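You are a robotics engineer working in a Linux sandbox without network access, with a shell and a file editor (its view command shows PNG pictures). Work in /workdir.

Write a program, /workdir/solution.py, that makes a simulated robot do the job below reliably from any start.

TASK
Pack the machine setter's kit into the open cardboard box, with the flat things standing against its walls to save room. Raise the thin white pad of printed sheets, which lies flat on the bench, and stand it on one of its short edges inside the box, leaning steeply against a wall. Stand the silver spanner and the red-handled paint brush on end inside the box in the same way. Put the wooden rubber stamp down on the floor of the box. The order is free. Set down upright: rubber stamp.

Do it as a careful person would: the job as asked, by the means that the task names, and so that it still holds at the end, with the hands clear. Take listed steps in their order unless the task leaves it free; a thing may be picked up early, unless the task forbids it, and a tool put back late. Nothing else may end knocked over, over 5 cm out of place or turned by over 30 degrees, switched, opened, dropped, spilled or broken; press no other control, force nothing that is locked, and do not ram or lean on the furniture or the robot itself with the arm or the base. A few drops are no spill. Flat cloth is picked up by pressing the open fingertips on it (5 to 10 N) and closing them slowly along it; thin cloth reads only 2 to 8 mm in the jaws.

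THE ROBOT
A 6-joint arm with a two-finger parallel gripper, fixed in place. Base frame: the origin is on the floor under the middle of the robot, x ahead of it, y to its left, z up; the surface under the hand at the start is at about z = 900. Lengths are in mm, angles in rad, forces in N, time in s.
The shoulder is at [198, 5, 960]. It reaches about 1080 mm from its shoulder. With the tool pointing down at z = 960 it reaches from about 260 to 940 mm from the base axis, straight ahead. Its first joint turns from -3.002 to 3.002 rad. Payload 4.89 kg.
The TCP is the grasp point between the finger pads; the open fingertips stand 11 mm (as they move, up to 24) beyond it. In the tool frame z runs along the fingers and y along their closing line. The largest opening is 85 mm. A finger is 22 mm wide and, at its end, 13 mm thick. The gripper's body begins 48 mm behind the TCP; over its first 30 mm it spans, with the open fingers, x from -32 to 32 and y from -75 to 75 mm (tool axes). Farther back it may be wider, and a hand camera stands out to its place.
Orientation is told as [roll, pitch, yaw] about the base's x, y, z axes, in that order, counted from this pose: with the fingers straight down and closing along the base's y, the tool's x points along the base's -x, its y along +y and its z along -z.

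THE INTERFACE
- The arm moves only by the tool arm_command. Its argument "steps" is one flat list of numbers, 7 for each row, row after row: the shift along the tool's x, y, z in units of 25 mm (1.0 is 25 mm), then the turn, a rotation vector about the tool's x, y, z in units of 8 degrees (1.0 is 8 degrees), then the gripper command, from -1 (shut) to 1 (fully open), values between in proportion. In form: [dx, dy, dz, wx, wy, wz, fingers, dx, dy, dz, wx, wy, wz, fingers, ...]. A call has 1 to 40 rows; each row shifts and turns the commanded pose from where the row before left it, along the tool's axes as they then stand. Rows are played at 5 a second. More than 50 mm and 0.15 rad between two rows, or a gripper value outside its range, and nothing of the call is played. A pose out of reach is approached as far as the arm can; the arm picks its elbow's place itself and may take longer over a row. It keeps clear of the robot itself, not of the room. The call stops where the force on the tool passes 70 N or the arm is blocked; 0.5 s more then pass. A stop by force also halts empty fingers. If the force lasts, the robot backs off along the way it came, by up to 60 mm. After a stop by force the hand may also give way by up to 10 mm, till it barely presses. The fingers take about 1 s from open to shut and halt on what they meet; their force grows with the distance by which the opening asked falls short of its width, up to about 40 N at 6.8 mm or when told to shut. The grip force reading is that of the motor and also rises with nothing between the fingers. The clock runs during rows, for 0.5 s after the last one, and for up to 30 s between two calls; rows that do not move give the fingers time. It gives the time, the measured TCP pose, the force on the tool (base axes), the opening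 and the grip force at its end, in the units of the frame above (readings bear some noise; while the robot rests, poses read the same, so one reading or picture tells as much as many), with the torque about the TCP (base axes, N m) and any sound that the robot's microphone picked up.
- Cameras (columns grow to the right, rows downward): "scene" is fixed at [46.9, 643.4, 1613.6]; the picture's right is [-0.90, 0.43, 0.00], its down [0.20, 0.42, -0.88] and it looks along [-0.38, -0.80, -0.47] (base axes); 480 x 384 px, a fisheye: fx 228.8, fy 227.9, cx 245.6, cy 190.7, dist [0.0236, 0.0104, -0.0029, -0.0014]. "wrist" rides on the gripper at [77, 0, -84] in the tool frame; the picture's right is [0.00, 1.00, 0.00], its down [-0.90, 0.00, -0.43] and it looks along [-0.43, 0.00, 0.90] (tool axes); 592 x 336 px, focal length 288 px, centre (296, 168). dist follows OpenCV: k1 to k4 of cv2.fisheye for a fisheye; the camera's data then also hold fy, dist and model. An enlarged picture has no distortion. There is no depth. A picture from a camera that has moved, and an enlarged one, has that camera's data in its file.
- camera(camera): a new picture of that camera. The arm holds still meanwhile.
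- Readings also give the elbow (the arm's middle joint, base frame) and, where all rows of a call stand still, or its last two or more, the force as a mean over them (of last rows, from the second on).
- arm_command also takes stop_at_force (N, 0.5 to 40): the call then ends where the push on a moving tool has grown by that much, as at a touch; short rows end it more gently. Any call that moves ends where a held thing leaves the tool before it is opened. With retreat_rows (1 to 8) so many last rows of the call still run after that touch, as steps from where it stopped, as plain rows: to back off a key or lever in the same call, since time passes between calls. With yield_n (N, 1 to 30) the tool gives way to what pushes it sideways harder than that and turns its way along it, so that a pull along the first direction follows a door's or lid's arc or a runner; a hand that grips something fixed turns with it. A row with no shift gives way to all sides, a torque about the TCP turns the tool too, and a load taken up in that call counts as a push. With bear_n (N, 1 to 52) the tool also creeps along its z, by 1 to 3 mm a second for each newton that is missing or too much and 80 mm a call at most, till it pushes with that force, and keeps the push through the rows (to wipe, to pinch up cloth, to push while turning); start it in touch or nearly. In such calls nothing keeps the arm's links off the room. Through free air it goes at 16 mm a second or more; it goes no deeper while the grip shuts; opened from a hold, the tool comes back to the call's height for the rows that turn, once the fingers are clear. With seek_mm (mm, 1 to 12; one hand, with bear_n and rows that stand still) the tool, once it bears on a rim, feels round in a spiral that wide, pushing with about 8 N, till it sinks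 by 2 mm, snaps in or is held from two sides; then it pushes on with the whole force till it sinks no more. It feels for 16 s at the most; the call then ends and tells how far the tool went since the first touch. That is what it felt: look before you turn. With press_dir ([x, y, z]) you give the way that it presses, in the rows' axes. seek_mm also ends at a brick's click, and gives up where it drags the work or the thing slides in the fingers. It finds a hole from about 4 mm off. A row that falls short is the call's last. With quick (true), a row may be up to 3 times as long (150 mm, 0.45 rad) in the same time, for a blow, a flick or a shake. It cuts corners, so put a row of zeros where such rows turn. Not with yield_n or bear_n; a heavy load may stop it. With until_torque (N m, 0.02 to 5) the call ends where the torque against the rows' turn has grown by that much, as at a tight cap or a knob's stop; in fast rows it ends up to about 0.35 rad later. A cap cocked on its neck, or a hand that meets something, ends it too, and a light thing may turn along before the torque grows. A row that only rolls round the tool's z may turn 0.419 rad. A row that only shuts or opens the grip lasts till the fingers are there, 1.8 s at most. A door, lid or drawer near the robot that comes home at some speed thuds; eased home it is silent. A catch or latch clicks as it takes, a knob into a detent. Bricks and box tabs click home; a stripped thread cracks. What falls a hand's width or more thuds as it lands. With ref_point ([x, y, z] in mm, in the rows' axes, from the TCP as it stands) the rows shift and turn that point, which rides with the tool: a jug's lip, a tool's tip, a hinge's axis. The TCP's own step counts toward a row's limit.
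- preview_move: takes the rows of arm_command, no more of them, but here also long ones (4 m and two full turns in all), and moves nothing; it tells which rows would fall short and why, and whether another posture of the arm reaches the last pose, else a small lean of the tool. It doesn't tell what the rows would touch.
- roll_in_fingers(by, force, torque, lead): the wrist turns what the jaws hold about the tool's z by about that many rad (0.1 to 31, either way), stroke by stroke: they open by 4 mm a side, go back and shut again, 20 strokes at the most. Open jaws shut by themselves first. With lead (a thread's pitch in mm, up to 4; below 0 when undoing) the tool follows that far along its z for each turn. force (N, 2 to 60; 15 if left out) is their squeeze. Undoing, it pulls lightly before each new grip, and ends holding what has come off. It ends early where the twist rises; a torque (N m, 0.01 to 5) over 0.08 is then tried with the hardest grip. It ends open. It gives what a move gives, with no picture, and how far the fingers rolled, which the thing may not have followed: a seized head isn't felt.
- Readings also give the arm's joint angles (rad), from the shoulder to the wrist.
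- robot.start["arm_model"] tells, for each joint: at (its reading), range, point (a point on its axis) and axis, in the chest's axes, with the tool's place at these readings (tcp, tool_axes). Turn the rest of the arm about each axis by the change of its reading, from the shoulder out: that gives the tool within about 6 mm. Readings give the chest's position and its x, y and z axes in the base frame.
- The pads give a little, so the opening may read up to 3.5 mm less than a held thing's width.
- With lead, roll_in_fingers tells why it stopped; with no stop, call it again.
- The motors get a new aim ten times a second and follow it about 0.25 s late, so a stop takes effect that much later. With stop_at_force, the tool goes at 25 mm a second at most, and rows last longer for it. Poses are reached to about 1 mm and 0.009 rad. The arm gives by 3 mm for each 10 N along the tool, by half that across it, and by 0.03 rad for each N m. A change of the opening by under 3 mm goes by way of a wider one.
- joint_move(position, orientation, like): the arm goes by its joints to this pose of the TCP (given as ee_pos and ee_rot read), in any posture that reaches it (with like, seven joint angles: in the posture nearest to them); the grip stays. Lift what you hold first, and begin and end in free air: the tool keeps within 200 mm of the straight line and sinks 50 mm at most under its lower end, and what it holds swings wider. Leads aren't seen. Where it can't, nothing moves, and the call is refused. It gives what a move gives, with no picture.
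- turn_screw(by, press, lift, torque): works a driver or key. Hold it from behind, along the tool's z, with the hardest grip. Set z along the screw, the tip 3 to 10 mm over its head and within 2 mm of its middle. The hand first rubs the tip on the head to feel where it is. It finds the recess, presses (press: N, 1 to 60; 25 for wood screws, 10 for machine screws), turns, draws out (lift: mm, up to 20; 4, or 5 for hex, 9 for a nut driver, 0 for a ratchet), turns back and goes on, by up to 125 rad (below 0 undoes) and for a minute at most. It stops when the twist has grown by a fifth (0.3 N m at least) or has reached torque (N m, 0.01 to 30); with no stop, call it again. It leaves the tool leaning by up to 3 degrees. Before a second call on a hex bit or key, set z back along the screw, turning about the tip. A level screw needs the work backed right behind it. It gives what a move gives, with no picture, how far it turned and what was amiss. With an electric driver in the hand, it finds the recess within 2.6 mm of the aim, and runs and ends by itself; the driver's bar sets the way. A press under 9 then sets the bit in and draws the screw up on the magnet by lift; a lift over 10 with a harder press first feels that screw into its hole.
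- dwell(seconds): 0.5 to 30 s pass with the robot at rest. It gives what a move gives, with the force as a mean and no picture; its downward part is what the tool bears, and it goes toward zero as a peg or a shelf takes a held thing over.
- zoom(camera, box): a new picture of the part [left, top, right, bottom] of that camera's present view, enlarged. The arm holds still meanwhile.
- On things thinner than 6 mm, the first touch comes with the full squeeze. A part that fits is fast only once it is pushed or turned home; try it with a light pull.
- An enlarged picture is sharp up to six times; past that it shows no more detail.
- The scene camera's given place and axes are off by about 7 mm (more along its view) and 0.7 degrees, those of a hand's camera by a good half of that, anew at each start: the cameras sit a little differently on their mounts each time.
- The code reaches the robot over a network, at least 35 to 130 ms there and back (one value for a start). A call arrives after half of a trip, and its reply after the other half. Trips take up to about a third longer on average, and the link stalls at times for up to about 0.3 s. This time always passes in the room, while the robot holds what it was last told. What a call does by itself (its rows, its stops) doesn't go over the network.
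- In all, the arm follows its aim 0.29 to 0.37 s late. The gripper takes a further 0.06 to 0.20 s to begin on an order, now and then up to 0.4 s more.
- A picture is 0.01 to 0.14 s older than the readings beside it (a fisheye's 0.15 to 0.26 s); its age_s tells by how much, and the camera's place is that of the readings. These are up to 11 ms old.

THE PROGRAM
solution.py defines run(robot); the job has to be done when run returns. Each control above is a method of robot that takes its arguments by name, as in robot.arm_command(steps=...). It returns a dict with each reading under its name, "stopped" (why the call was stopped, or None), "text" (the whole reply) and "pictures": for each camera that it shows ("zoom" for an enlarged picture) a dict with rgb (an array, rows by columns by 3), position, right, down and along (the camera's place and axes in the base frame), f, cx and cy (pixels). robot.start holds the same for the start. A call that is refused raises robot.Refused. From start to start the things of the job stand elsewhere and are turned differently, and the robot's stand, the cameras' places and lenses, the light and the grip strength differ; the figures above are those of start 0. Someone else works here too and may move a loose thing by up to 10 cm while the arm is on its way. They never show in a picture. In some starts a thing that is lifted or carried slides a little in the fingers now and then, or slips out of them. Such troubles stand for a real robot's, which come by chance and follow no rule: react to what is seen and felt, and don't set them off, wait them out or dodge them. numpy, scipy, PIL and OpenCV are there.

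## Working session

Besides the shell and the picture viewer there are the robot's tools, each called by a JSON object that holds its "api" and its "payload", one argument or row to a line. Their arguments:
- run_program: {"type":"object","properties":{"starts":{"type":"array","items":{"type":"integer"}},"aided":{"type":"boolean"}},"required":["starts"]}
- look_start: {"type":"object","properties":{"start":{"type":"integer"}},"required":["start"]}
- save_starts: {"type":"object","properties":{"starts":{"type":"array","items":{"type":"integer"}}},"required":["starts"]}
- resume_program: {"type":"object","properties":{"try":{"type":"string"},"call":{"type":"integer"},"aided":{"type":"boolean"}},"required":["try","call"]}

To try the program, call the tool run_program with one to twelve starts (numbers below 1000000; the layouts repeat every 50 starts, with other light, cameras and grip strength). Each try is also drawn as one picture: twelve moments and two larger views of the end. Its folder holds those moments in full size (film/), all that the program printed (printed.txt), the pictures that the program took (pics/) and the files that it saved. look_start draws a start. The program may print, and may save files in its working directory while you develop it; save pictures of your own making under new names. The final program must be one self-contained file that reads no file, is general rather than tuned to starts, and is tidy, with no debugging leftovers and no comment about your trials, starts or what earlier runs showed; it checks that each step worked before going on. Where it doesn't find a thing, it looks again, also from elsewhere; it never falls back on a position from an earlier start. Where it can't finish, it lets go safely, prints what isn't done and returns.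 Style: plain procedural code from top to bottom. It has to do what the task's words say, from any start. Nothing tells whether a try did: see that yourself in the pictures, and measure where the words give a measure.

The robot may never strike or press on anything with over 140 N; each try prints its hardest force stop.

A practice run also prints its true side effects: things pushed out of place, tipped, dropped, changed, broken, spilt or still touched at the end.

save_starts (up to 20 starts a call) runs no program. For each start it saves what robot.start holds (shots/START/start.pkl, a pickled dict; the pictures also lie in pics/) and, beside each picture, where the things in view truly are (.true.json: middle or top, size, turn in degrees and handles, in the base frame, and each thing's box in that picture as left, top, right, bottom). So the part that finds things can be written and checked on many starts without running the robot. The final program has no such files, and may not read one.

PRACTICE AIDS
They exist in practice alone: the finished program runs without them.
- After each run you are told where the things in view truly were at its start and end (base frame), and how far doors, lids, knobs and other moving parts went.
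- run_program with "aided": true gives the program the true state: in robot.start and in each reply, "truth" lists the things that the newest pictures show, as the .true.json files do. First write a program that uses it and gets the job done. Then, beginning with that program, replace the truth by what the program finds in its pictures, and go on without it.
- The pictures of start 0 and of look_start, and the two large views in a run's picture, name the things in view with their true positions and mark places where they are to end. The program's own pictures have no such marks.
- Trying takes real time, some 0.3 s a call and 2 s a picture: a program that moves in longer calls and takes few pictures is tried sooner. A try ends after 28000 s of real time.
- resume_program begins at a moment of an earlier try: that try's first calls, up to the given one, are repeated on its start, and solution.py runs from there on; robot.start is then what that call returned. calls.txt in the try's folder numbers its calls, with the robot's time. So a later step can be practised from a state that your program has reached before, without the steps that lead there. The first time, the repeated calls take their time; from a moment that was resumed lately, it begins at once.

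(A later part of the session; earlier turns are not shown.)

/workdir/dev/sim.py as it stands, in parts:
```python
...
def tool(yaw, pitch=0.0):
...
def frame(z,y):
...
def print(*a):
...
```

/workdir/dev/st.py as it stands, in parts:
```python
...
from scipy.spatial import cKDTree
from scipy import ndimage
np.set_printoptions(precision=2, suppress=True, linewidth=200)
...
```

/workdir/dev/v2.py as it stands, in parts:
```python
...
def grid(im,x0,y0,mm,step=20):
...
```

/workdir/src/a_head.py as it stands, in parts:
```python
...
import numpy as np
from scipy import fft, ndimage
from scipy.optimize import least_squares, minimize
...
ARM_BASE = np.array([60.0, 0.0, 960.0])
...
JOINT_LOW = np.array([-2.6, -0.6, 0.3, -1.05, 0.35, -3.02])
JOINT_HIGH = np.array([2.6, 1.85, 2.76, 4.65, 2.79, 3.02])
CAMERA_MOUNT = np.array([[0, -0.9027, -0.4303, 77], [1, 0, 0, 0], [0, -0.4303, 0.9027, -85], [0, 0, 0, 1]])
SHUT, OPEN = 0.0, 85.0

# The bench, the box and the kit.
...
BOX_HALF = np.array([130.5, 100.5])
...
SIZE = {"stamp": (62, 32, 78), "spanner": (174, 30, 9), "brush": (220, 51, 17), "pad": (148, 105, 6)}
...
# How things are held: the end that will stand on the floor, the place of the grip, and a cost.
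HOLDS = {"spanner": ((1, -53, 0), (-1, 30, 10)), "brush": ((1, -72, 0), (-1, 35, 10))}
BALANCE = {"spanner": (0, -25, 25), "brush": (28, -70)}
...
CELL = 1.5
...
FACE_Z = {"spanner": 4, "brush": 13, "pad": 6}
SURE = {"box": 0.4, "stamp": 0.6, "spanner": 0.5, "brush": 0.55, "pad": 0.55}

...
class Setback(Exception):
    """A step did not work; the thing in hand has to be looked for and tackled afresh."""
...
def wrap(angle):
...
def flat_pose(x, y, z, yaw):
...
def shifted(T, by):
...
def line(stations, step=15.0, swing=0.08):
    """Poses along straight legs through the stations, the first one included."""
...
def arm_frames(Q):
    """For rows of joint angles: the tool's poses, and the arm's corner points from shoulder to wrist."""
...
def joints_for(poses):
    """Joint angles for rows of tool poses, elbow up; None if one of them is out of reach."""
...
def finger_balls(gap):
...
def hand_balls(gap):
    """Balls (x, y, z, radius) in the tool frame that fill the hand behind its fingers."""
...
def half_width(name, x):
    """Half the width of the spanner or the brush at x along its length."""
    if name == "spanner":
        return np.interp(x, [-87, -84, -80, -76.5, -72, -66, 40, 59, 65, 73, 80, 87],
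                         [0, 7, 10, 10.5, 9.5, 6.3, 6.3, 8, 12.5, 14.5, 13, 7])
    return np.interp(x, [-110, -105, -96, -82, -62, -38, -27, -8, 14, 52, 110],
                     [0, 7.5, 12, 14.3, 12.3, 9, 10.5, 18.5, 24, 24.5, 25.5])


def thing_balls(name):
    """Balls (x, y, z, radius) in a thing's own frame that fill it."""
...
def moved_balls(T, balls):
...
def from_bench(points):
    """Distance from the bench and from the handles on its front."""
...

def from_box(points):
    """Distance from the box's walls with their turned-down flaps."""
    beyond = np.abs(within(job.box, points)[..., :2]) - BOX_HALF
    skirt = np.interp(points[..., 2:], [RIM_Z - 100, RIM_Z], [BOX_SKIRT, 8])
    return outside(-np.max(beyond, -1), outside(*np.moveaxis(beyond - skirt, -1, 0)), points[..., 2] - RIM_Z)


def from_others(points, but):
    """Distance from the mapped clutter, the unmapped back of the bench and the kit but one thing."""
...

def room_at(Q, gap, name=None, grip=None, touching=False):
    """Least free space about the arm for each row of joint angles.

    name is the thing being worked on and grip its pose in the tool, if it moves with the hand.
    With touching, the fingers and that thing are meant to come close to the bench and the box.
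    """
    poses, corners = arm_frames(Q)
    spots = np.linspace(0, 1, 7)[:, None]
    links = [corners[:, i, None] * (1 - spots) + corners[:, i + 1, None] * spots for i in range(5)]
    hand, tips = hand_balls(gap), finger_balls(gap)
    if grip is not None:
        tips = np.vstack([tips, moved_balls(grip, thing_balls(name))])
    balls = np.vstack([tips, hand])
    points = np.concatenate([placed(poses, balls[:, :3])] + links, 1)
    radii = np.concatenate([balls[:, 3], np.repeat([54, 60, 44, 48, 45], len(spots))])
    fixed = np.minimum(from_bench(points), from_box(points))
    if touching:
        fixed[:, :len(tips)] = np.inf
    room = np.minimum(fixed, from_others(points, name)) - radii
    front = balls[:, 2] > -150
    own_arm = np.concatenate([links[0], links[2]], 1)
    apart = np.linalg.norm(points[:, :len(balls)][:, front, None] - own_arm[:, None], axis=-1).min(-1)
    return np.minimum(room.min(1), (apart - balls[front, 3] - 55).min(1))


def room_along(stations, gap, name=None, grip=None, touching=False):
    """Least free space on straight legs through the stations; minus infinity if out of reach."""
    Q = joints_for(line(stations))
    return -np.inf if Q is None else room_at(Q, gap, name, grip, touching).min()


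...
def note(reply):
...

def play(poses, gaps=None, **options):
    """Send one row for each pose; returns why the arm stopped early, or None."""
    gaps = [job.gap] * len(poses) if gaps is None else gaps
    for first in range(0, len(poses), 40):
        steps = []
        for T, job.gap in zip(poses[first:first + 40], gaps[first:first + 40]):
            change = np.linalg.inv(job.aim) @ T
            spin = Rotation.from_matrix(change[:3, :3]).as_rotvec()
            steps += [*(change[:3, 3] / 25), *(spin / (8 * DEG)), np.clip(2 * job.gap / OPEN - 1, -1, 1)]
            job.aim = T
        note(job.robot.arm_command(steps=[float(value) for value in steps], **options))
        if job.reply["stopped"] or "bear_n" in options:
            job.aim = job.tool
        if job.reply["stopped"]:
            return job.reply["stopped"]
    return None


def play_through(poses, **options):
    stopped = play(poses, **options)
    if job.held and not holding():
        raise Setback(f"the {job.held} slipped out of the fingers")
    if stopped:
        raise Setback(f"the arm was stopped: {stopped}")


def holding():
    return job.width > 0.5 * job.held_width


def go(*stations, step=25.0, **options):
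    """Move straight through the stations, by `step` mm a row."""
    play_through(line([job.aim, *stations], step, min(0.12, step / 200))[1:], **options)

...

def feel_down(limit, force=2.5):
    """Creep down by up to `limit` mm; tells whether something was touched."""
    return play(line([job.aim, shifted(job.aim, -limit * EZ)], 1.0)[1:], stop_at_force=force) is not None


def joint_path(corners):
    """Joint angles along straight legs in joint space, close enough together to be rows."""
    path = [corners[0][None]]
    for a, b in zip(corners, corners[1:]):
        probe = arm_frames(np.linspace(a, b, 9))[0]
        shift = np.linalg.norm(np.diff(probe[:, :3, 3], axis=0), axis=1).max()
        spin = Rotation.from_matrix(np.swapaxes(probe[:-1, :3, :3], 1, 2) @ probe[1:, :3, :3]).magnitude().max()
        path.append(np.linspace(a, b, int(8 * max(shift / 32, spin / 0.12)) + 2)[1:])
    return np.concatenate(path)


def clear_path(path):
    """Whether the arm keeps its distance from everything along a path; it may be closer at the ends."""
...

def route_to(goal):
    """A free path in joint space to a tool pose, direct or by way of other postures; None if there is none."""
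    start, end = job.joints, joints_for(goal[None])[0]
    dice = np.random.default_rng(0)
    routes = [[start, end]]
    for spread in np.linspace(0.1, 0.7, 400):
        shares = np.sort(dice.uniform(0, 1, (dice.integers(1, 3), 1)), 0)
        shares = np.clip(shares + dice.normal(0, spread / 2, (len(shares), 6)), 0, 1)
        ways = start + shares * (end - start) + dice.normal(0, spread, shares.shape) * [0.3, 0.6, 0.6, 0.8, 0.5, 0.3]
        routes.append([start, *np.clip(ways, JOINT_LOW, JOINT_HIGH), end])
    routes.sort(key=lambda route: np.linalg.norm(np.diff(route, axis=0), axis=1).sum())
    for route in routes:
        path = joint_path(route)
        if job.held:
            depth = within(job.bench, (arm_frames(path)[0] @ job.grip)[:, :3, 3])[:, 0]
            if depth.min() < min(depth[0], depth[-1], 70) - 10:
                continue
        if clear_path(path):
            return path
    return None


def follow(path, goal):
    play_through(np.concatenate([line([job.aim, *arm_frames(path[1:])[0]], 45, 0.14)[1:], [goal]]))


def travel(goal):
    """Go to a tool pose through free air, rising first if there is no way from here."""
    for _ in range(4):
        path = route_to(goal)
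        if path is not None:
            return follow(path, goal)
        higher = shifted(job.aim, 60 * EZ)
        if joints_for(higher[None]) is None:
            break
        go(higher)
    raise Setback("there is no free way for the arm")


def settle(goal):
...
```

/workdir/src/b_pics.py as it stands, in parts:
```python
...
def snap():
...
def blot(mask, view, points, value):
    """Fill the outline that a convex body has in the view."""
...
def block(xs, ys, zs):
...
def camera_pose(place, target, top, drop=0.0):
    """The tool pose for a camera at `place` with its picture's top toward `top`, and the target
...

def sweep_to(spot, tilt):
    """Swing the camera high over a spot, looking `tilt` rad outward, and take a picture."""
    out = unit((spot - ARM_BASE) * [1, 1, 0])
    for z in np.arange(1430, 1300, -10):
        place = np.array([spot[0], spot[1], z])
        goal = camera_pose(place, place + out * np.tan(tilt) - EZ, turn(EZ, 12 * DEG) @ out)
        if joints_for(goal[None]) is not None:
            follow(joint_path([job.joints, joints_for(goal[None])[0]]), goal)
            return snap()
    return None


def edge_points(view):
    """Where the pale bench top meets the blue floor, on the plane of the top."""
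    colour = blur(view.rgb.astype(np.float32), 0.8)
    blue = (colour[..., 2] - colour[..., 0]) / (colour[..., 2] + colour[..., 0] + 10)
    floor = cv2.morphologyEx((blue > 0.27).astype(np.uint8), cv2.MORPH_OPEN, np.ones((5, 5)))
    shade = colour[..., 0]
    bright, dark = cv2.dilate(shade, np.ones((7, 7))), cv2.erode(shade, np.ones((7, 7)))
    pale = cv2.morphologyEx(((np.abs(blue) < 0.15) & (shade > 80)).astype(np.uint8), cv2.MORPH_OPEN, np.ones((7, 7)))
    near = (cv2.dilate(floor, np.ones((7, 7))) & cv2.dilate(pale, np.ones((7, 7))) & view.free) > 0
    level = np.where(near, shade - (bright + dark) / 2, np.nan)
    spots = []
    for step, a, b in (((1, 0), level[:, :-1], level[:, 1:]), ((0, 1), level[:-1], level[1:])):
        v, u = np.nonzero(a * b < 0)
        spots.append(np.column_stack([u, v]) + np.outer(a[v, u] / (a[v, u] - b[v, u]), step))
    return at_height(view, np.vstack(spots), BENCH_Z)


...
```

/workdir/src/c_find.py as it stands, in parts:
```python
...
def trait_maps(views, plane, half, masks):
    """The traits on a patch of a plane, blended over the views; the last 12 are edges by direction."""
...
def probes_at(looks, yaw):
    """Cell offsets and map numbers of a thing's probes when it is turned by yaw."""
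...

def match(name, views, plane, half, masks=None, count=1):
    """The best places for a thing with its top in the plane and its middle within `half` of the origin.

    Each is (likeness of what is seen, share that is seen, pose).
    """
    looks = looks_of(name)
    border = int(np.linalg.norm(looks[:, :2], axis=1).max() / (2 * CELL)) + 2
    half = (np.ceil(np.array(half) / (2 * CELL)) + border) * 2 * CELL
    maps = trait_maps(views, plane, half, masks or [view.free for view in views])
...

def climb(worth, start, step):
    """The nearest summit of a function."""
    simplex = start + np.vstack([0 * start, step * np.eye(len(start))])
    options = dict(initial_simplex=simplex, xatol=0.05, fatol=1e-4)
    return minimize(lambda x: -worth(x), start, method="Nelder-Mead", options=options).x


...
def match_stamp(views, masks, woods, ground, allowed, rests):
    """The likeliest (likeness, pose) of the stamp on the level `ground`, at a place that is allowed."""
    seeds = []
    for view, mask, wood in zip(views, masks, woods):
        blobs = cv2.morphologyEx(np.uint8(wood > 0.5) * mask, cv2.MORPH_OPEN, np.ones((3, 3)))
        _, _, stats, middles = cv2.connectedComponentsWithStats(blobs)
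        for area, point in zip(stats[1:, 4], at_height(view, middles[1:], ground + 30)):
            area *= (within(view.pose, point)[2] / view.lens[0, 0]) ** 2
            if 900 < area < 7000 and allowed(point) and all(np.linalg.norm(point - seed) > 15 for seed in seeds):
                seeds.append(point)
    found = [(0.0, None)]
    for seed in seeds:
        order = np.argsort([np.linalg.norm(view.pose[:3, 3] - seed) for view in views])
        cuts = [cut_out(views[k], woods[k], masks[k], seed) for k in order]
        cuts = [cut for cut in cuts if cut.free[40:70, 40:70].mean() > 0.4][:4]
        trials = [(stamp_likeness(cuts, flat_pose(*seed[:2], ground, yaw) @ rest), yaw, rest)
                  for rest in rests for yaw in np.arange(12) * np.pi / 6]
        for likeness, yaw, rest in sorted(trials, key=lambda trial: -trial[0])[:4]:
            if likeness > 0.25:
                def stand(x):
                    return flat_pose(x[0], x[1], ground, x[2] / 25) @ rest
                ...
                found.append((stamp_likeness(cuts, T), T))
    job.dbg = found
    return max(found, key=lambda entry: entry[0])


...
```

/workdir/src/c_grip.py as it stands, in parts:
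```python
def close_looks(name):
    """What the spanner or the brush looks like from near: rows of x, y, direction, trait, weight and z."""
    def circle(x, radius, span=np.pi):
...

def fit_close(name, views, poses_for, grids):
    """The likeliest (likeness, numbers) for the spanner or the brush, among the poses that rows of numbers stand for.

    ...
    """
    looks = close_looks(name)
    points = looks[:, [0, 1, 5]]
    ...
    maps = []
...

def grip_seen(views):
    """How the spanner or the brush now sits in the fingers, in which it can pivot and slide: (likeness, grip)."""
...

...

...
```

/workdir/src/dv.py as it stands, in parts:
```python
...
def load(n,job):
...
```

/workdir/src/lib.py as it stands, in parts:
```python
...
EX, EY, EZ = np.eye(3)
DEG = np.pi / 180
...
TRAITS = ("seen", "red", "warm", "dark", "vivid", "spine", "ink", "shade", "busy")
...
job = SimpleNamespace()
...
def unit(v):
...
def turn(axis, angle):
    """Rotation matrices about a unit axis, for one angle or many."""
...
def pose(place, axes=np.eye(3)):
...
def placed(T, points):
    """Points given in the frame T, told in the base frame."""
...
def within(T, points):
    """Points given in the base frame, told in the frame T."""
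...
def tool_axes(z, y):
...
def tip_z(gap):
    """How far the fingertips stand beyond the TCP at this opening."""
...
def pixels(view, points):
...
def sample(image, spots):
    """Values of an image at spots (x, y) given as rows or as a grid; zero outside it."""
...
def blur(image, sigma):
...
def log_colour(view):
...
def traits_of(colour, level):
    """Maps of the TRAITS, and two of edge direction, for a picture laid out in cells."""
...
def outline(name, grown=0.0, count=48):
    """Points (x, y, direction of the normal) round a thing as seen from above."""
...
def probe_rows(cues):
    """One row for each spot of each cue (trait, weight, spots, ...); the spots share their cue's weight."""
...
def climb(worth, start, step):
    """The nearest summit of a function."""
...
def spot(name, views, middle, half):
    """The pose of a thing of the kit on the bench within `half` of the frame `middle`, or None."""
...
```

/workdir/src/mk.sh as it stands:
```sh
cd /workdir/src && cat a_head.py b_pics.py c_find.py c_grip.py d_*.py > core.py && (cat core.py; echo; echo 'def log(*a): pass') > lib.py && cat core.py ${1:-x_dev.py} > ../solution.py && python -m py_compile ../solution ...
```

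```bash
cd /workdir/src && python - <<'E'
s=open('c_grip.py').read()
a=s.index('def fit_close'); 
s=s[:a]+'''def fit_close(name, views, poses_for, grids, costs):
    """The likeliest (likeness, numbers) for the spanner or the brush, among the poses that rows of numbers stand for.

    poses_for(view, numbers) gives the poses in the base frame. grids holds the values to try for each
    number, and costs how much less likely a unit of it is.
    """
    looks = close_looks(name)
    points = looks[:, [0, 1, 5]]
    ahead = points + np.column_stack([-np.sin(looks[:, 2]), np.cos(looks[:, 2]), 0 * looks[:, 2]])
    maps = []
    for view in views:
        traits = traits_of(blur(log_colour(view), 1.0), 0)
        maps.append(np.dstack(traits[[0, 1, -2, -1]]) * view.free[..., None])

    def likeness(numbers):
        total = 0
        for view, layers in zip(views, maps):
            poses = poses_for(view, numbers)
            spots = pixels(view, placed(poses, points))
            u, v = np.moveaxis(unit(pixels(view, placed(poses, ahead)) - spots), -1, 0)
            seen, red, straight, diagonal = np.moveaxis(sample(layers, spots), -1, 0)
            edge = straight * (v * v - u * u) - diagonal * 2 * u * v + CREDIT * (1 - seen)
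            total = total + np.where(looks[:, 3] == len(TRAITS), edge, red) @ looks[:, 4]
        return total / len(views) - np.abs(numbers) @ costs

    steps = np.array([grid[1] - grid[0] for grid in grids])
    trials = np.array(list(product(*grids)))
    scores = np.concatenate([likeness(part) for part in np.array_split(trials, len(trials) // 1000 + 1)])
    fits = [climb(lambda x: likeness(x[None] * steps)[0], trial / steps, 0.7) * steps for trial in trials[np.argsort(-scores)[:6]]]
    return max(((likeness(fit[None])[0], fit) for fit in fits), key=lambda entry: entry[0])
CREDIT=0.35

def grip_seen(views, pitch_cost=0.002):
    """How the spanner or the brush now sits in the fingers, in which it can pivot and slide: (likeness, grip)."""
    pivot = pose(within(job.grip, [0, 0, tip_z(job.width) - 4]) * EX)
    centred = pose(job.grip[:3, 3] * [1, 0, 1], tool_axes(job.grip[:3, 2] * [1, 0, 1], job.grip[:3, 1] * EY))

    def grips(numbers):
        pitch, yaw, along, aside = numbers.T
        swing = pose(np.zeros(3), turn(EY, pitch * DEG) @ turn(EZ, yaw * DEG))
        return centred @ pivot @ swing @ pose(np.outer(along, EX) + np.outer(aside, EY)) @ np.linalg.inv(pivot)

    grids = [np.arange(-24, 25, 3), np.arange(-4, 5, 2), np.arange(-21, 22, 3), np.arange(-1, 2)]
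    likeness, numbers = fit_close(job.held, views, lambda view, numbers: view.tool @ grips(numbers), grids, [pitch_cost, 0.003, 0.001, 0.01])
    job.dbg = numbers
    return likeness, grips(numbers[None])[0]
'''
open('c_grip.py','w').write(s)
E
sh mk.sh; python t10.py 015_start{2,3,4,6,7,8,10,11} 014_start{0,5} | sort -k3,3 -s | cut -c1-120
```

```text
start2 25 bru 0.70 [ 2.9 -0.4  4.8 -0.4] err [-4.5  1.2  2.2] tilt 3 true 0 model 0 merr [ 0. -0. -1.] 1.2s
start2 26 bru 0.70 [ 4.4 -0.4 -6.4 -0.3] err [ 3.5 -0.1 -2.6] tilt 81 true 81 model 76 merr [-3. -1. -7.] 0.9s
start3 25 bru 0.74 [-2.4  0.   0.2  0. ] err [ 0.  -0.3 -3.1] tilt 2 true 0 model 0 merr [ 0. -1. -0.] 1.2s
start3 26 bru 0.66 [-0.6 -0.2  0.4 -1.7] err [ 0.5  1.8 -1.6] tilt 75 true 76 model 76 merr [ 1. -0. -1.] 0.6s
start4 25 bru 0.73 [-2.2  0.3  0.4  0.2] err [ 4.3  0.1 -3.1] tilt 2 true 0 model 0 merr [ 5.  1. -0.] 0.7s
start4 26 bru 0.74 [-1.8 -0.2  1.1 -1.6] err [ 3.4  2.1 -2.6] tilt 74 true 76 model 76 merr [ 5.  0. -0.] 0.7s
start6 29 bru 0.68 [-1.9  0.2  0.8  1.8] err [-1.4 -1.5  0.5] tilt 2 true 0 model 0 merr [-1. -0. -0.] 0.6s
start6 30 bru 0.69 [ 2.   0.4  1.2 -1.1] err [-1.8  1.2 -1. ] tilt 74 true 76 model 76 merr [-1. -1. -0.] 0.5s
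start7 51 bru 0.68 [-4.  -1.9 -0.5 -1.8] err [ 2.6  1.1 -5.5] tilt 4 true 0 model 0 merr [ 2.  0. -1.] 0.7s
start7 52 bru 0.72 [ 1.7 -2.4  4.6 -0. ] err [-2.4  0.   1.4] tilt 78 true 76 model 76 merr [ 2.  1. -1.] 0.7s
start8 25 bru 0.73 [-3.5 -0.2 -1.3 -0.6] err [ 4.   0.2 -4.7] tilt 3 true 0 model 0 merr [ 3.  0. -1.] 0.6s
start8 26 bru 0.72 [-3.  -0.1 -1.7  0.6] err [ 3.9 -1.3 -4.5] tilt 73 true 76 model 76 merr [ 2.  0. -1.] 0.6s
start10 25 bru 0.68 [ 8.8  1.5 -2.3 -0. ] err [ 5.6  1.1 -5.5] tilt 8 true 11 model 0 merr [  2.   2. -16.] 0.7s
start10 26 bru 0.69 [18.   1.8 -1.1 -1. ] err [ 4.8  1.4 -3. ] tilt 94 true 94 model 76 merr [ -1.   1. -24.] 0.7s
start11 25 bru 0.68 [-2.1 -0.7  1.4  0.6] err [ 1.2 -1.5 -2.5] tilt 2 true 0 model 0 merr [ 3. -2. -0.] 0.7s
start11 26 bru 0.73 [-2.7 -0.9  0.9 -0. ] err [ 1.4 -0.9 -4.1] tilt 73 true 76 model 76 merr [ 2. -2. -1.] 0.8s
start0 25 bru 0.66 [-2.2 -1.2 -4.6  0.2] err [ 1.8 -2.  -2.7] tilt 2 true 0 model 0 merr [-3. -2. -0.] 0.6s
start0 26 bru 0.65 [ 0.9  0.7 -7.8  1.3] err [ 2.5 -2.  -1.7] tilt 77 true 76 model 76 merr [-5.  1. -3.] 0.6s
start5 25 bru 0.64 [-4.  -0.5 -5.9  0.5] err [ 2.6 -0.8 -4.8] tilt 4 true 0 model 0 merr [-3. -0. -1.] 0.6s
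start5 26 bru 0.69 [-1.1 -0.8 -5.9 -0.5] err [ 2.   0.6 -2.2] tilt 75 true 77 model 76 merr [-4. -0. -1.] 0.7s
start2 35 spa 0.68 [-0.2  0.9  0.8 -0.8] err [-1.5  0.9 -0.9] tilt 0 true 1 model 0 merr [-1.  0. -1.] 0.6s
start2 36 spa 0.45 [-1.1  0.1  1.9 -0.1] err [-2.   0.7 -1.8] tilt 75 true 77 model 76 merr [-0.  0. -1.] 0.6s
start3 38 spa 0.71 [-0.   1.5 -0.6 -2.4] err [-3.5  2.6 -0.6] tilt 0 true 1 model 0 merr [-4.  2. -1.] 0.5s
start3 39 spa 0.54 [ 7.2  0.  -2.5  0.2] err [-1.3  1.1  5.3] tilt 83 true 77 model 76 merr [-3.  1. -0.] 0.5s
start4 31 spa 0.68 [ 1.4 -0.5  0.8  1.4] err [-0.1 -1.3  0.5] tilt 1 true 1 model 0 merr [ 1.  1. -1.] 0.4s
start4 32 spa 0.56 [ 3.7 -0.  -0.3  0.1] err [ 0.9 -0.3  2.4] tilt 80 true 77 model 76 merr [ 1.  1. -1.] 0.4s
start6 43 spa 0.70 [-1.2  0.3 -0.8  0.1] err [ 0.5  0.  -1.2] tilt 1 true 1 model 0 merr [-0.  0. -0.] 0.4s
start6 44 spa 0.49 [-0.7 -0.2 -0.  -0.3] err [ 0.3  0.6 -1. ] tilt 75 true 77 model 76 merr [ 0. -0. -1.] 0.5s
start7 57 spa 0.65 [-2.1 -0.9  0.4  0.4] err [ 1.3 -0.5 -2.3] tilt 2 true 0 model 0 merr [ 2.  2. -1.] 0.5s
start7 58 spa 0.50 [-0.1 -1.3 -0.  -0.8] err [ 1.9  1.  -0.9] tilt 76 true 77 model 76 merr [ 2.  2. -1.] 0.4s
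start8 31 spa 0.57 [ 1.4 -0.2  2.7  2. ] err [ 0.5 -1.2 -0.2] tilt 2 true 1 model 0 merr [ 3. -0. -0.] 0.5s
start8 34 spa 0.64 [ 2.   0.5 -0.1  1.4] err [ 0.4 -0.2  0.8] tilt 2 true 1 model 0 merr [ 0.  2. -1.] 0.5s
start8 35 spa 0.45 [ 2.3  0.7 -1.2 -0.7] err [1.  1.3 1.7] tilt 78 true 77 model 76 merr [-0.  1. -0.] 0.5s
start10 33 spa 0.63 [-2.6 -4.4  0.4 -0.7] err [ 2.6  1.9 -0.8] tilt 3 true 1 model 0 merr [ 3.  1. -0.] 0.4s
start10 36 spa 0.66 [ 5.2  0.1 -0.6 -0. ] err [ 2.4  0.6 -2.9] tilt 5 true 7 model 0 merr [ 1.  1. -7.] 0.6s
start10 37 spa 0.58 [12.3  0.2  0.1  0.1] err [ 1.6  0.5 -2. ] tilt 88 true 89 model 76 merr [  0.   1. -12.] 0.5s
start11 31 spa 0.61 [-0.1  0.8 -0.8  0.3] err [-1.8 -0.  -0.7] tilt 0 true 1 model 0 merr [-3.  1. -1.] 0.6s
start11 32 spa 0.55 [10.  -0.7 -2.2  0. ] err [-0.9  1.   5.9] tilt 86 true 77 model 76 merr [-3.  1. -1.] 0.5s
start0 31 spa 0.54 [2.1 0.5 0.2 1.9] err [ 2.4 -0.9 -1. ] tilt 2 true 1 model 0 merr [ 3.  0. -1.] 0.4s
start0 36 spa 0.69 [-0.1  0.5 -1.1  0.1] err [ 0.6 -0.3 -0.9] tilt 0 true 1 model 0 merr [-0.  0. -1.] 0.3s
start0 37 spa 0.53 [ 3.3 -0.7 -0.8  0.1] err [-0.2  0.5  2.1] tilt 79 true 77 model 76 merr [-1.  0. -1.] 0.4s
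start5 31 spa 0.65 [-0.7 -0.6  0.3 -0. ] err [-1.9 -0.1 -0.7] tilt 1 true 1 model 0 merr [-2. -1. -0.] 0.6s
start5 32 spa 0.45 [-1.3 -0.3 -1.7  0. ] err [ 0.3 -0.2 -2.1] tilt 75 true 77 model 76 merr [-1. -1. -1.] 0.5s
```

```bash
cd /workdir/src && cat > v6.py <<'E'
from dv import *
import lib as L
rows=[]
for r in sys.argv[1:]:
    d=pickle.load(open(f'/workdir/runs/{r}/dump.pkl','rb')); vs=d['views']
    pick=[next(v for v in vs if len(v.packed)==k) for k in (1,2,3,4) if any(len(v.packed)==k for v in vs)]
    ims=[v.rgb[:280,116:476] for v in pick]
    rows.append(np.hstack(ims+[0*ims[0]]*(4-len(ims))))
cv2.imwrite('/workdir/tmp.png',np.vstack(rows)[...,::-1])
E
python v6.py 015_start{10,3,4,6}
```

```text
(no output)
```

View /workdir/tmp.png

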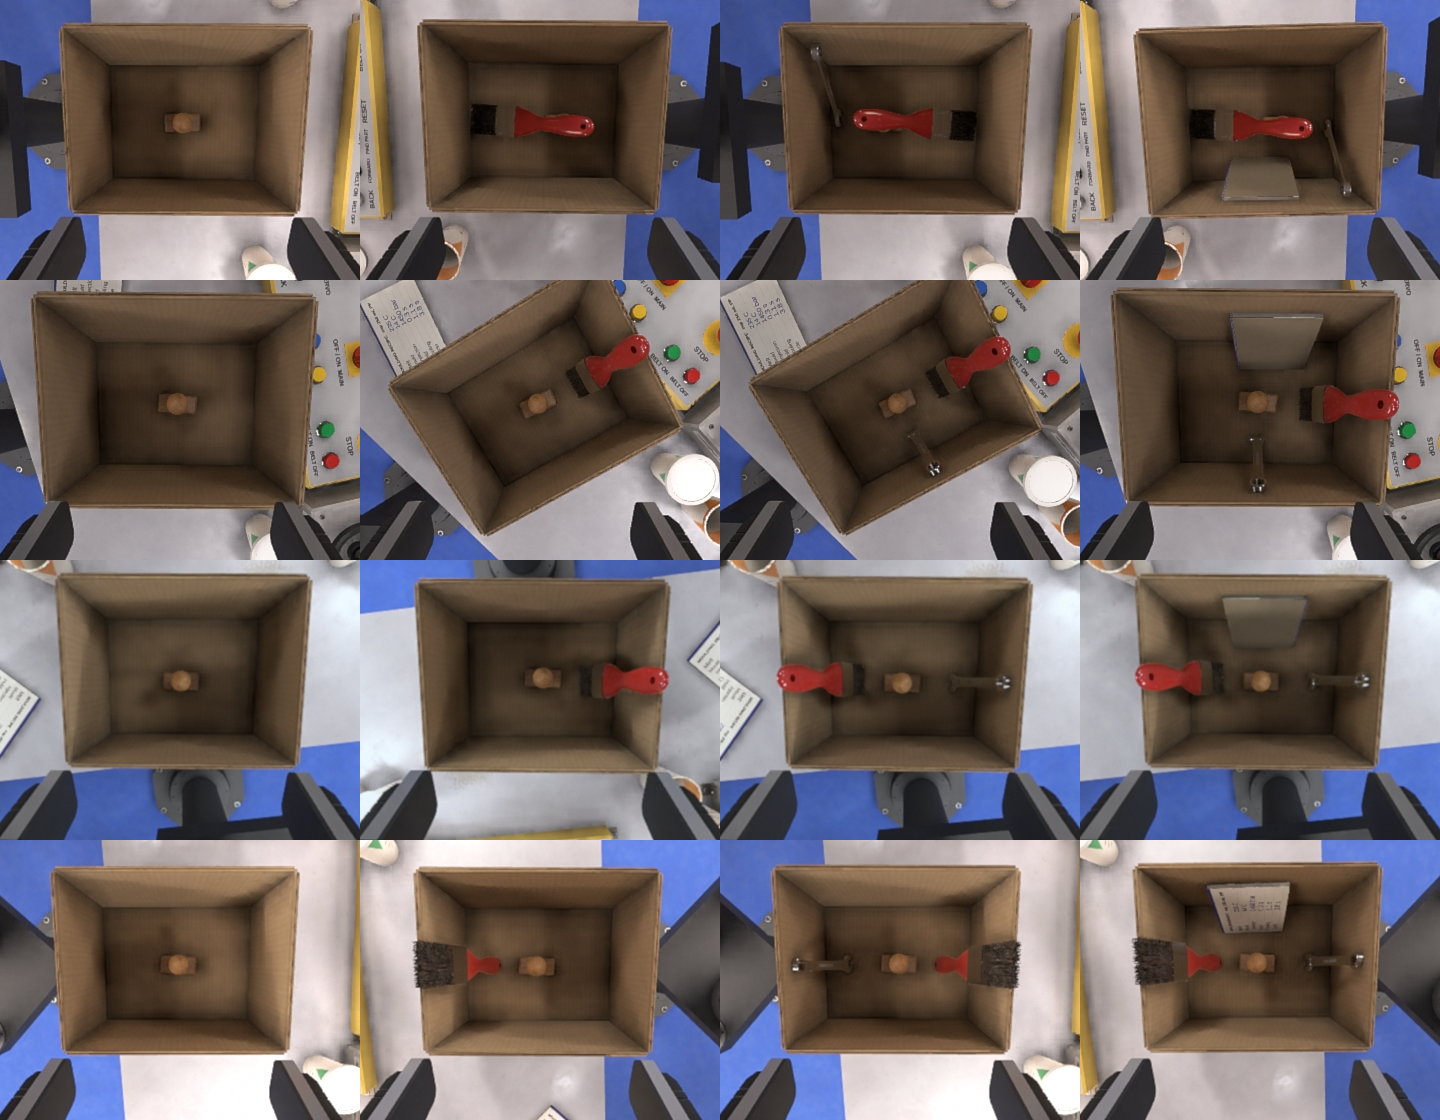

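```bash
cd /workdir/src && python - <<'E'
def sub(s,a,b,n=1):
    assert s.count(a)>=1,a
    return s.replace(a,b) if n==0 else s.replace(a,b,n)
s=open('a_head.py').read()
s=sub(s,"from scipy import fft, ndimage","from scipy import ndimage")
s=sub(s,"SHUT, OPEN = 0.0, 85.0\n","MAST_HEAD = np.array([-63.0, -198.0, 1530.0])\nSHUT, OPEN = 0.0, 85.0\n")
s=sub(s,'''HOLDS = {"spanner": ((1, -53, 0), (-1, 30, 10)), "brush": ((1, -72, 0), (-1, 35, 10))}''',
 '''HOLDS = {"spanner": ((1, -48, 0), (-1, 30, 10)), "brush": ((1, -72, 0), (-1, 35, 10))}
SLANT = {"spanner": 47, "brush": 42}''')
s=sub(s,'''SURE = {"box": 0.4, "stamp": 0.6, "spanner": 0.5, "brush": 0.55, "pad": 0.55}''','''SURE = {"box": 0.4, "stamp": 0.66, "spanner": 0.56, "brush": 0.55, "pad": 0.55}''')
s=sub(s,"[0, 7.5, 12, 14.3, 12.3, 9, 10.5, 18.5, 24, 24.5, 25.5]","[0, 8, 12.5, 14.8, 12.8, 9.5, 11, 19, 24.5, 24.5, 25.5]")
s=sub(s,'''def from_box(points):''','''def from_mast(points):
    """Distance from the mast behind the arm and from the housing on top of it."""
    apart = points - MAST_HEAD
    return np.minimum(np.linalg.norm(apart[..., :2], axis=-1) - 20, np.linalg.norm(apart, axis=-1) - 118)


def from_box(points):''')
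a=s.index('def room_at('); b=s.index('def room_along(')
s=s[:a]+'''def link_balls(corners):
    """The middles and radii of balls that fill the arm's links, for rows of its corner points."""
    shares = np.linspace(0, 1, 7)[:, None]
    links = [corners[:, i, None] * (1 - shares) + corners[:, i + 1, None] * shares for i in range(5)]
    return np.concatenate(links, 1), np.repeat([54, 60, 44, 48, 45], len(shares))


def room_at(Q, gap, name=None, grip=None, touching=False):
    """Least free space about the arm for each row of joint angles.

    name is the thing being worked on and grip its pose in the tool, if it moves with the hand.
    With touching, the fingers and that thing are meant to come close to the bench and the box.
    """
    poses, corners = arm_frames(Q)
    links, link_radii = link_balls(corners)
    tips = finger_balls(gap)
    if grip is not None:
        tips = np.vstack([tips, moved_balls(grip, thing_balls(name))])
    balls = np.vstack([tips, hand_balls(gap)])
    points = np.concatenate([placed(poses, balls[:, :3]), links], 1)
    fixed = np.minimum(from_bench(points), from_box(points))
    if touching:
        fixed[:, :len(tips)] = np.inf
    room = np.min([fixed, from_mast(points), from_others(points, name)], 0) - np.concatenate([balls[:, 3], link_radii])
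    front = np.nonzero(balls[:, 2] > -150)[0]
    apart = np.linalg.norm(points[:, front, None] - links[:, None, :21], axis=-1).min(-1)
    return np.minimum(room.min(1), (apart - balls[front, 3] - 55).min(1))


'''+s[b:]
a=s.index('def play('); b=s.index('def play_through(')
s=s[:a]+'''def play(poses, gaps=None, **options):
    """Send one row for each pose; returns why the arm stopped early, or None."""
    gaps = [job.gap] * len(poses) if gaps is None else gaps
    for first in range(0, len(poses), 40):
        steps = []
        for T, job.gap in zip(poses[first:first + 40], gaps[first:first + 40]):
            change = np.linalg.inv(job.aim) @ T
            spin = Rotation.from_matrix(change[:3, :3]).as_rotvec()
            steps += [*(change[:3, 3] / 25), *(spin / (8 * DEG)), np.clip(2 * job.gap / OPEN - 1, -1, 1)]
            job.aim = T
        reply = job.robot.arm_command(steps=[float(value) for value in steps], **options)
        note(reply)
        stopped = reply["stopped"] or ("out of reach" if "out of reach" in reply["text"] else None)
        if stopped or "bear_n" in options or np.linalg.norm(job.aim[:3, 3] - job.tool[:3, 3]) > 12:
            job.aim = job.tool
        if stopped:
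            return stopped
    return None


def check_hold():
    if job.held and job.width < 0.4 * job.held_width:
        raise Setback(f"the {job.held} slipped out of the fingers")


def play_through(poses, **options):
    stopped = play(poses, **options)
    check_hold()
    if stopped:
        raise Setback(f"the arm was stopped: {stopped}")


'''+s[s.index('def go('):]
a=s.index('def feel_down('); b=s.index('def joint_path(')
s=s[:a]+'''def creep(*stations, force=4.0, step=5.0):
    """Move slowly through the stations till something is touched; tells whether that happened."""
    stopped = play(line([job.aim, *stations], step)[1:], stop_at_force=force)
    check_hold()
    return stopped is not None


def feel_down(limit, force=2.5):
    """Sink very slowly by up to `limit` mm; tells whether something was touched."""
    return creep(shifted(job.aim, -limit * EZ), force=force, step=1.0)


'''+s[b:]
a=s.index('def route_to('); b=s.index('def follow(')
s=s[:a]+'''def low_routes(start, end):
    """Routes that carry a thing low along the front of the bench, and raise and turn it late."""
    ends = arm_frames(np.array([start, end]))[0]
    middles = (ends @ job.grip)[:, :3, 3]
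    first, last = within(job.bench, middles)[:, 1]
    for share, depth, higher in product((0, 0.25, 0.45, 0.6, 0.75), (110, 170, 230), (0, 60)):
        place = placed(job.bench, [[depth, first + share * (last - first), 0]])[0]
        corners = []
        for T, middle, rise_by in zip(ends, middles, (higher, -higher)):
            swing = np.diff([np.arctan2(*(point - ARM_BASE)[1::-1]) for point in (middle, place)])[0]
            corners.append(joints_for(flat_pose(*place[:2], middle[2] + rise_by, swing) @ shifted(T, -middle)[None]))
        if all(corner is not None for corner in corners):
            yield [start, corners[0][0], corners[1][0], end]


def route_costs(routes):
    """How long routes are; with a thing in the hand, stretches count the more the worse a fall there would be."""
    shares = np.linspace(0, 1, 8)[:, None]
    Q = np.concatenate([routes[:, i, None] * (1 - shares) + routes[:, i + 1, None] * shares for i in range(3)], 1)
    lengths = np.linalg.norm(np.diff(Q, axis=1) * [2, 1.5, 1, 1, 1, 1], axis=2)
    if not job.held:
        return lengths.sum(1)
    middles = (arm_frames(Q[:, 1:].reshape(-1, 6))[0] @ job.grip)[:, :3, 3]
    depth, _, height = within(job.bench, middles).T
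    off_bench = np.interp(depth - height / 6, [-150, 0, 60], [12, 4, 0]) + np.interp(depth + height / 6, [260, 380], [0, 3])
    over_box = np.interp((np.abs(within(job.box, middles)[:, :2]) - BOX_HALF).max(1), [0, 110], [2, 0])
    return (lengths * ((0.3 + height / 300) * (1 + over_box) + off_bench).reshape(lengths.shape)).sum(1)


def route_to(goal):
    """A free path in joint space to a tool pose, direct or by way of other postures; None if there is none."""
    start, end = job.joints, joints_for(goal[None])[0]
    routes = [np.linspace(start, end, 4)] + (list(low_routes(start, end)) if job.held else [])
    for spread in np.linspace(0.05, 0.7, 500):
        shares = np.sort(job.dice.uniform(0, 1, (2, 1)), 0) + job.dice.normal(0, spread / 2, (2, 6))
        detour = job.dice.normal(0, spread, (job.dice.integers(1, 3), 6)) * [0.3, 0.6, 0.6, 0.8, 0.5, 0.3]
        corners = start + np.clip(shares, 0, 1) * (end - start) + detour
        routes.append([start, *np.clip(corners, JOINT_LOW, JOINT_HIGH), end])
    routes = np.array(routes)
    for route in routes[np.argsort(route_costs(routes))]:
        path = joint_path(route)
        if clear_path(path):
            return path
    return None


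'''+s[b:]
a=s.index('def travel(')
s=s[:a]+'''def travel(goal):
    """Go to a tool pose through free air, rising first if there is no way from here."""
    if joints_for(goal[None]) is None:
        raise Setback("a place is out of the arm's reach")
    for _ in range(5):
        path = route_to(goal)
        if path is not None:
            return follow(path, goal)
        higher = shifted(job.aim, 60 * EZ)
        if joints_for(higher[None]) is None or creep(higher, force=8):
            break
    raise Setback("there is no free way for the arm")
'''
open('a_head.py','w').write(s)

s=open('b_pics.py').read()
a=s.index('def sweep_to('); b=s.index('def edge_points(')
s=s[:a]+'''def sweep_to(spot, tilt):
    """Swing the camera high over a spot, looking `tilt` rad outward, and take a picture; None if it can't."""
    out = unit((spot - ARM_BASE) * [1, 1, 0])
    for z in np.arange(1430, 1300, -10):
        place = np.array([spot[0], spot[1], z])
        goal = camera_pose(place, place + out * np.tan(tilt) - EZ, turn(EZ, 12 * DEG) @ out)
        Q = joints_for(goal[None])
        if Q is not None:
            path = joint_path([job.joints, Q[0]])
            links, radii = link_balls(arm_frames(path)[1])
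            room = (from_mast(links) - radii).min(1)
            if room.min() >= min(room[0], 6):
                play(path_poses(path, goal))
                return snap()
    return None


'''+s[b:]
open('b_pics.py','w').write(s)
s=open('a_head.py').read()
a=s.index('def follow('); b=s.index('def travel(')
s=s[:a]+'''def path_poses(path, goal):
    return np.concatenate([line([job.aim, *arm_frames(path[1:])[0]], 45, 0.14)[1:], [goal]])


'''+s[b:]
s=sub(s,"return follow(path, goal)","return play_through(path_poses(path, goal))")
open('a_head.py','w').write(s)

s=open('c_find.py').read()
a=s.index('def match(name'); b=s.index('def climb(')
s=s[:a]+'''def match(looks, views, masks, plane, half, bonus=0.0):
    """The best (likeness, pose) of a thing that has these looks in the plane, its middle within `half` of the origin.

    A pose close to the plane's own frame is preferred by the bonus.
    """
    border = int(np.linalg.norm(looks[:, :2], axis=1).max() / (2 * CELL)) + 2
    half = (np.ceil(np.array(half) / (2 * CELL)) + border) * 2 * CELL
    maps = trait_maps(views, plane, half, masks)
    coarse = np.array([cv2.pyrDown(layer) for layer in maps])
    height, width = np.array(coarse.shape[1:]) - 2 * border
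    best, best_yaw = np.full((height, width), -1, np.float32), np.zeros((height, width))
    for yaw in np.arange(0, 360, 4) * DEG:
        offsets, layers = probes_at(looks, yaw)
        score = np.zeros_like(best)
        for (u, v), layer, weight in zip(np.round(offsets / 2).astype(int) + border, layers, looks[:, 4]):
            cv2.scaleAdd(coarse[layer, v:v + height, u:u + width], weight, score, score)
        best_yaw[score > best] = yaw
        best = np.maximum(best, score)
    seeds = [np.zeros(3)]
    for _ in range(3):
        v, u = np.unravel_index(best.argmax(), best.shape)
        seeds += [np.array([*((np.array([u, v]) + border) * 2 * CELL - half), 60 * (best_yaw[v, u] - flip)])
                  for flip in (0, np.pi)]
        cv2.circle(best, (int(u), int(v)), 8, -1, -1)

    def probe(x, layers):
        spots = probes_at(looks, x[2] / 60)[0] + (x[:2] + half) / CELL
        return ndimage.map_coordinates(maps, [layers, spots[:, 1], spots[:, 0]], order=1)

    found = []
    for seed in seeds:
        layers = probes_at(looks, seed[2] / 60)[1]
        fit = climb(lambda x: probe(x, layers) @ looks[:, 4], seed, 2.0)
        likeness = probe(fit, layers) @ looks[:, 4] / max(probe(fit, 0 * layers) @ np.maximum(looks[:, 4], 0), 0.6)
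        close = np.hypot(*fit[:2]) < 12 and abs(wrap(fit[2] / 60)) < 0.15
        found.append((likeness + bonus * close, likeness, plane @ flat_pose(*fit[:2], 0, fit[2] / 60)))
    return max(found, key=lambda entry: entry[0])[1:]


'''+s[b:]
s=s.replace("    job.dbg = found\n","")
s+='''

def beside_held(view):
    """Mask of the pixels that neither the hand nor what it holds hides."""
    mask = view.free.copy()
    if job.held:
        corners = block(*np.outer(np.array(SIZE[job.held]) / 2 + 6, (-1, 1)))
        blot(mask, view, placed(view.tool @ job.grip, corners), 0)
    return mask
'''
open('c_find.py','w').write(s)
s=open('c_grip.py').read()
s=s.replace("CREDIT * (1 - seen)","0.35 * (1 - seen)").replace("CREDIT=0.35\n","\n").replace("def grip_seen(views, pitch_cost=0.002):","def grip_seen(views):").replace("[pitch_cost, 0.003","[0.002, 0.003").replace("np.arange(-21, 22, 3)","np.arange(-27, 28, 3)")
open('c_grip.py','w').write(s)
E
sh mk.sh; python t10.py 015_start{2,3,4,6,7,8,10,11} 014_start{0,5} | grep bru | cut -c1-100
```

```text
start2 25 bru 0.69 [ 3.1 -0.5  5.1 -0.4] err [-4.8  1.3  2.3] tilt 3 true 0 model 0 merr [ 0. -0. -1
start2 26 bru 0.67 [ 4.8 -0.6 -6.1 -0.4] err [ 3.2  0.2 -2.1] tilt 81 true 81 model 76 merr [-3. -1.
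start3 25 bru 0.73 [-2.3  0.2  0.3 -0.1] err [-0.1 -0.3 -3.1] tilt 2 true 0 model 0 merr [ 0. -1. -0
start3 26 bru 0.64 [-0.4 -0.3  0.6 -2. ] err [ 0.4  2.1 -1.4] tilt 76 true 76 model 76 merr [ 1. -0.
start4 25 bru 0.70 [-2.1  0.3  0.6  0.1] err [ 4.2  0.2 -3. ] tilt 2 true 0 model 0 merr [ 5.  1. -0
start4 26 bru 0.69 [-1.7 -0.1  1.5 -1.8] err [ 3.1  2.1 -2.4] tilt 74 true 76 model 76 merr [ 5.  0.
start6 29 bru 0.66 [-2.  -0.3  0.6  1. ] err [-1.2 -0.9  0.5] tilt 2 true 0 model 0 merr [-1. -0. -0
start6 30 bru 0.68 [ 1.   0.3  1.3 -1.2] err [-2.   1.3 -0.6] tilt 75 true 76 model 76 merr [-1. -1.
start7 51 bru 0.66 [-3.8 -2.3 -0.3 -1.3] err [ 2.4  1.1 -5.2] tilt 4 true 0 model 0 merr [ 2.  0. -1
start7 52 bru 0.73 [ 1.7 -2.3  4.7 -0.2] err [-2.4  0.1  1.4] tilt 78 true 76 model 76 merr [ 2.  1.
start8 25 bru 0.72 [-3.3 -0.4 -1.1 -0.4] err [ 3.7  0.1 -4.4] tilt 3 true 0 model 0 merr [ 3.  0. -1
start8 26 bru 0.70 [-0.9  0.1  0.7  0.1] err [ 1.7 -1.  -2. ] tilt 75 true 76 model 76 merr [ 2.  0.
start10 25 bru 0.66 [ 8.8  1.3 -2.2  0. ] err [ 5.5  1.3 -5.4] tilt 9 true 11 model 0 merr [  2.   2
start10 26 bru 0.65 [18.   1.7 -0.9 -1. ] err [ 4.7  1.4 -3.1] tilt 94 true 94 model 76 merr [ -1.  
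start11 25 bru 0.67 [-1.  -0.5  2.8  0.4] err [-0.2 -1.6 -1.2] tilt 1 true 0 model 0 merr [ 3. -2. -
start11 26 bru 0.70 [-2.1 -0.8  1.9 -0.2] err [ 0.4 -0.8 -3.5] tilt 74 true 76 model 76 merr [ 2. -2
start0 25 bru 0.64 [-1.5 -0.9 -4.1  0. ] err [ 1.4 -2.1 -2. ] tilt 2 true 0 model 0 merr [-3. -2. -0
start0 26 bru 0.62 [ 4.   1.1 -5.   1.4] err [-0.2 -2.6  1.5] tilt 80 true 76 model 76 merr [-5.  1.
start5 25 bru 0.63 [ 3.4 -0.2  0.1  1.1] err [-3.3 -1.8  3. ] tilt 4 true 0 model 0 merr [-3. -0. -1
start5 26 bru 0.67 [-0.  -1.2 -4.7 -0.3] err [ 0.8  0.7 -1. ] tilt 76 true 77 model 76 merr [-4. -0.
```

```bash
cd /workdir/src && cat > t11.py <<'E'
from dv import *
import lib as L
from lib import *
V=[]
for r in sys.argv[1:]:
    d=pickle.load(open(f'/workdir/runs/{r}/dump.pkl','rb'))
    V+=[(v,d['job']['cast']) for v in d['views'] if v.held=='brush' and v.held in v.tr and v.width>5 and v.tr[v.held]['foot_top_z'][0]>915]
def looks(g,tz,tw,fx,hw):
    def circle(x, radius, span=np.pi):
        angles = np.pi + np.linspace(-span, span, 14)
        return np.column_stack([x + radius * np.cos(angles), radius * np.sin(angles), angles])
    name='brush'; rim=outline(name,g,120); handle = (rim[:, 0] > -100) & (rim[:, 0] < 12); across = np.arange(-18, 19, 4)
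    return probe_rows([("edge", 0.35, rim[rim[:, 0] > -100], 1.5), ("edge", tw, circle(-96.5, 13, 1.3), tz),
                ("edge", 0.1, block([fx], across, [0]), 8.5), ("edge", hw, circle(-97.5, 4), tz),
                ("red", 0.25, outline(name, g-2, 120)[handle], 1.5), ("red", -0.25, outline(name, g+2, 120)[handle], 1.5),
                ("red", 0.1, block([fx-2.5], across, [0]), 8.5), ("red", -0.1, block([fx+2.5], across, [0]), 8.5)])
for p in ((-0.5,6,0.1,14,0.05),(-0.5,8,0.15,14,0.05),(-0.5,10,0.15,14,0.0),(-0.5,8,0.15,12,0.0),(-0.5,8,0.15,16,0.0),(-0.8,8,0.15,14,0.0),(-0.5,4,0.15,14,0.0)):
    L.close_looks=lambda n: looks(*p); E=[]
    for v,c in V:
        job.cast=c; job.held,job.grip,job.width=v.held,v.grip,v.width; t=v.tr['brush']
        s,g=grip_seen([v]); T=v.tool@g; e=within(T,t['centre']); tl=np.degrees(np.arcsin(abs(T[2,0]))); tl=tl if T[2,2]>0 else 180-tl
        if t['tilt']<3: tl=-np.degrees(np.arcsin(T[2,0]))*np.sign(T[:3,0]@v.tool[:3,2])
        E.append((s,e[0],e[2],tl-t['tilt']))
    print(p,np.mean(E,0).round(2),np.std(E,0).round(2),np.abs(E).max(0).round(1),flush=True)
E
python t11.py 015_start{2,3,4,6,7,8,10,11} 014_start{0,5}
```

```text
(-0.5, 6, 0.1, 14, 0.05) [ 0.66  2.18 -3.26 -2.  ] [0.03 2.36 2.03 2.06] [0.7 5.7 5.9 4.5]
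(-0.5, 8, 0.15, 14, 0.05) [ 0.69  2.03 -3.09 -1.81] [0.03 2.34 2.01 2.07] [0.8 5.5 6.  4.6]
(-0.5, 10, 0.15, 14, 0.0) [ 0.67  0.37 -0.79  0.26] [0.03 2.35 2.17 2.3 ] [0.7 5.2 4.8 5.6]
(-0.5, 8, 0.15, 12, 0.0) [ 0.67  0.18 -2.98 -1.73] [0.03 2.71 2.68 2.5 ] [0.7 5.2 8.  6.4]
(-0.5, 8, 0.15, 16, 0.0) [0.66 1.23 0.61 1.51] [0.03 2.38 2.09 2.18] [0.7 5.6 4.8 7.1]
(-0.8, 8, 0.15, 14, 0.0) [ 0.67  1.59 -2.42 -1.19] [0.03 2.05 2.12 2.24] [0.7 5.4 6.8 5.3]
(-0.5, 4, 0.15, 14, 0.0) [ 0.67  0.91 -1.66 -0.62] [0.03 2.43 2.29 2.17] [0.7 5.9 5.9 4.4]
```

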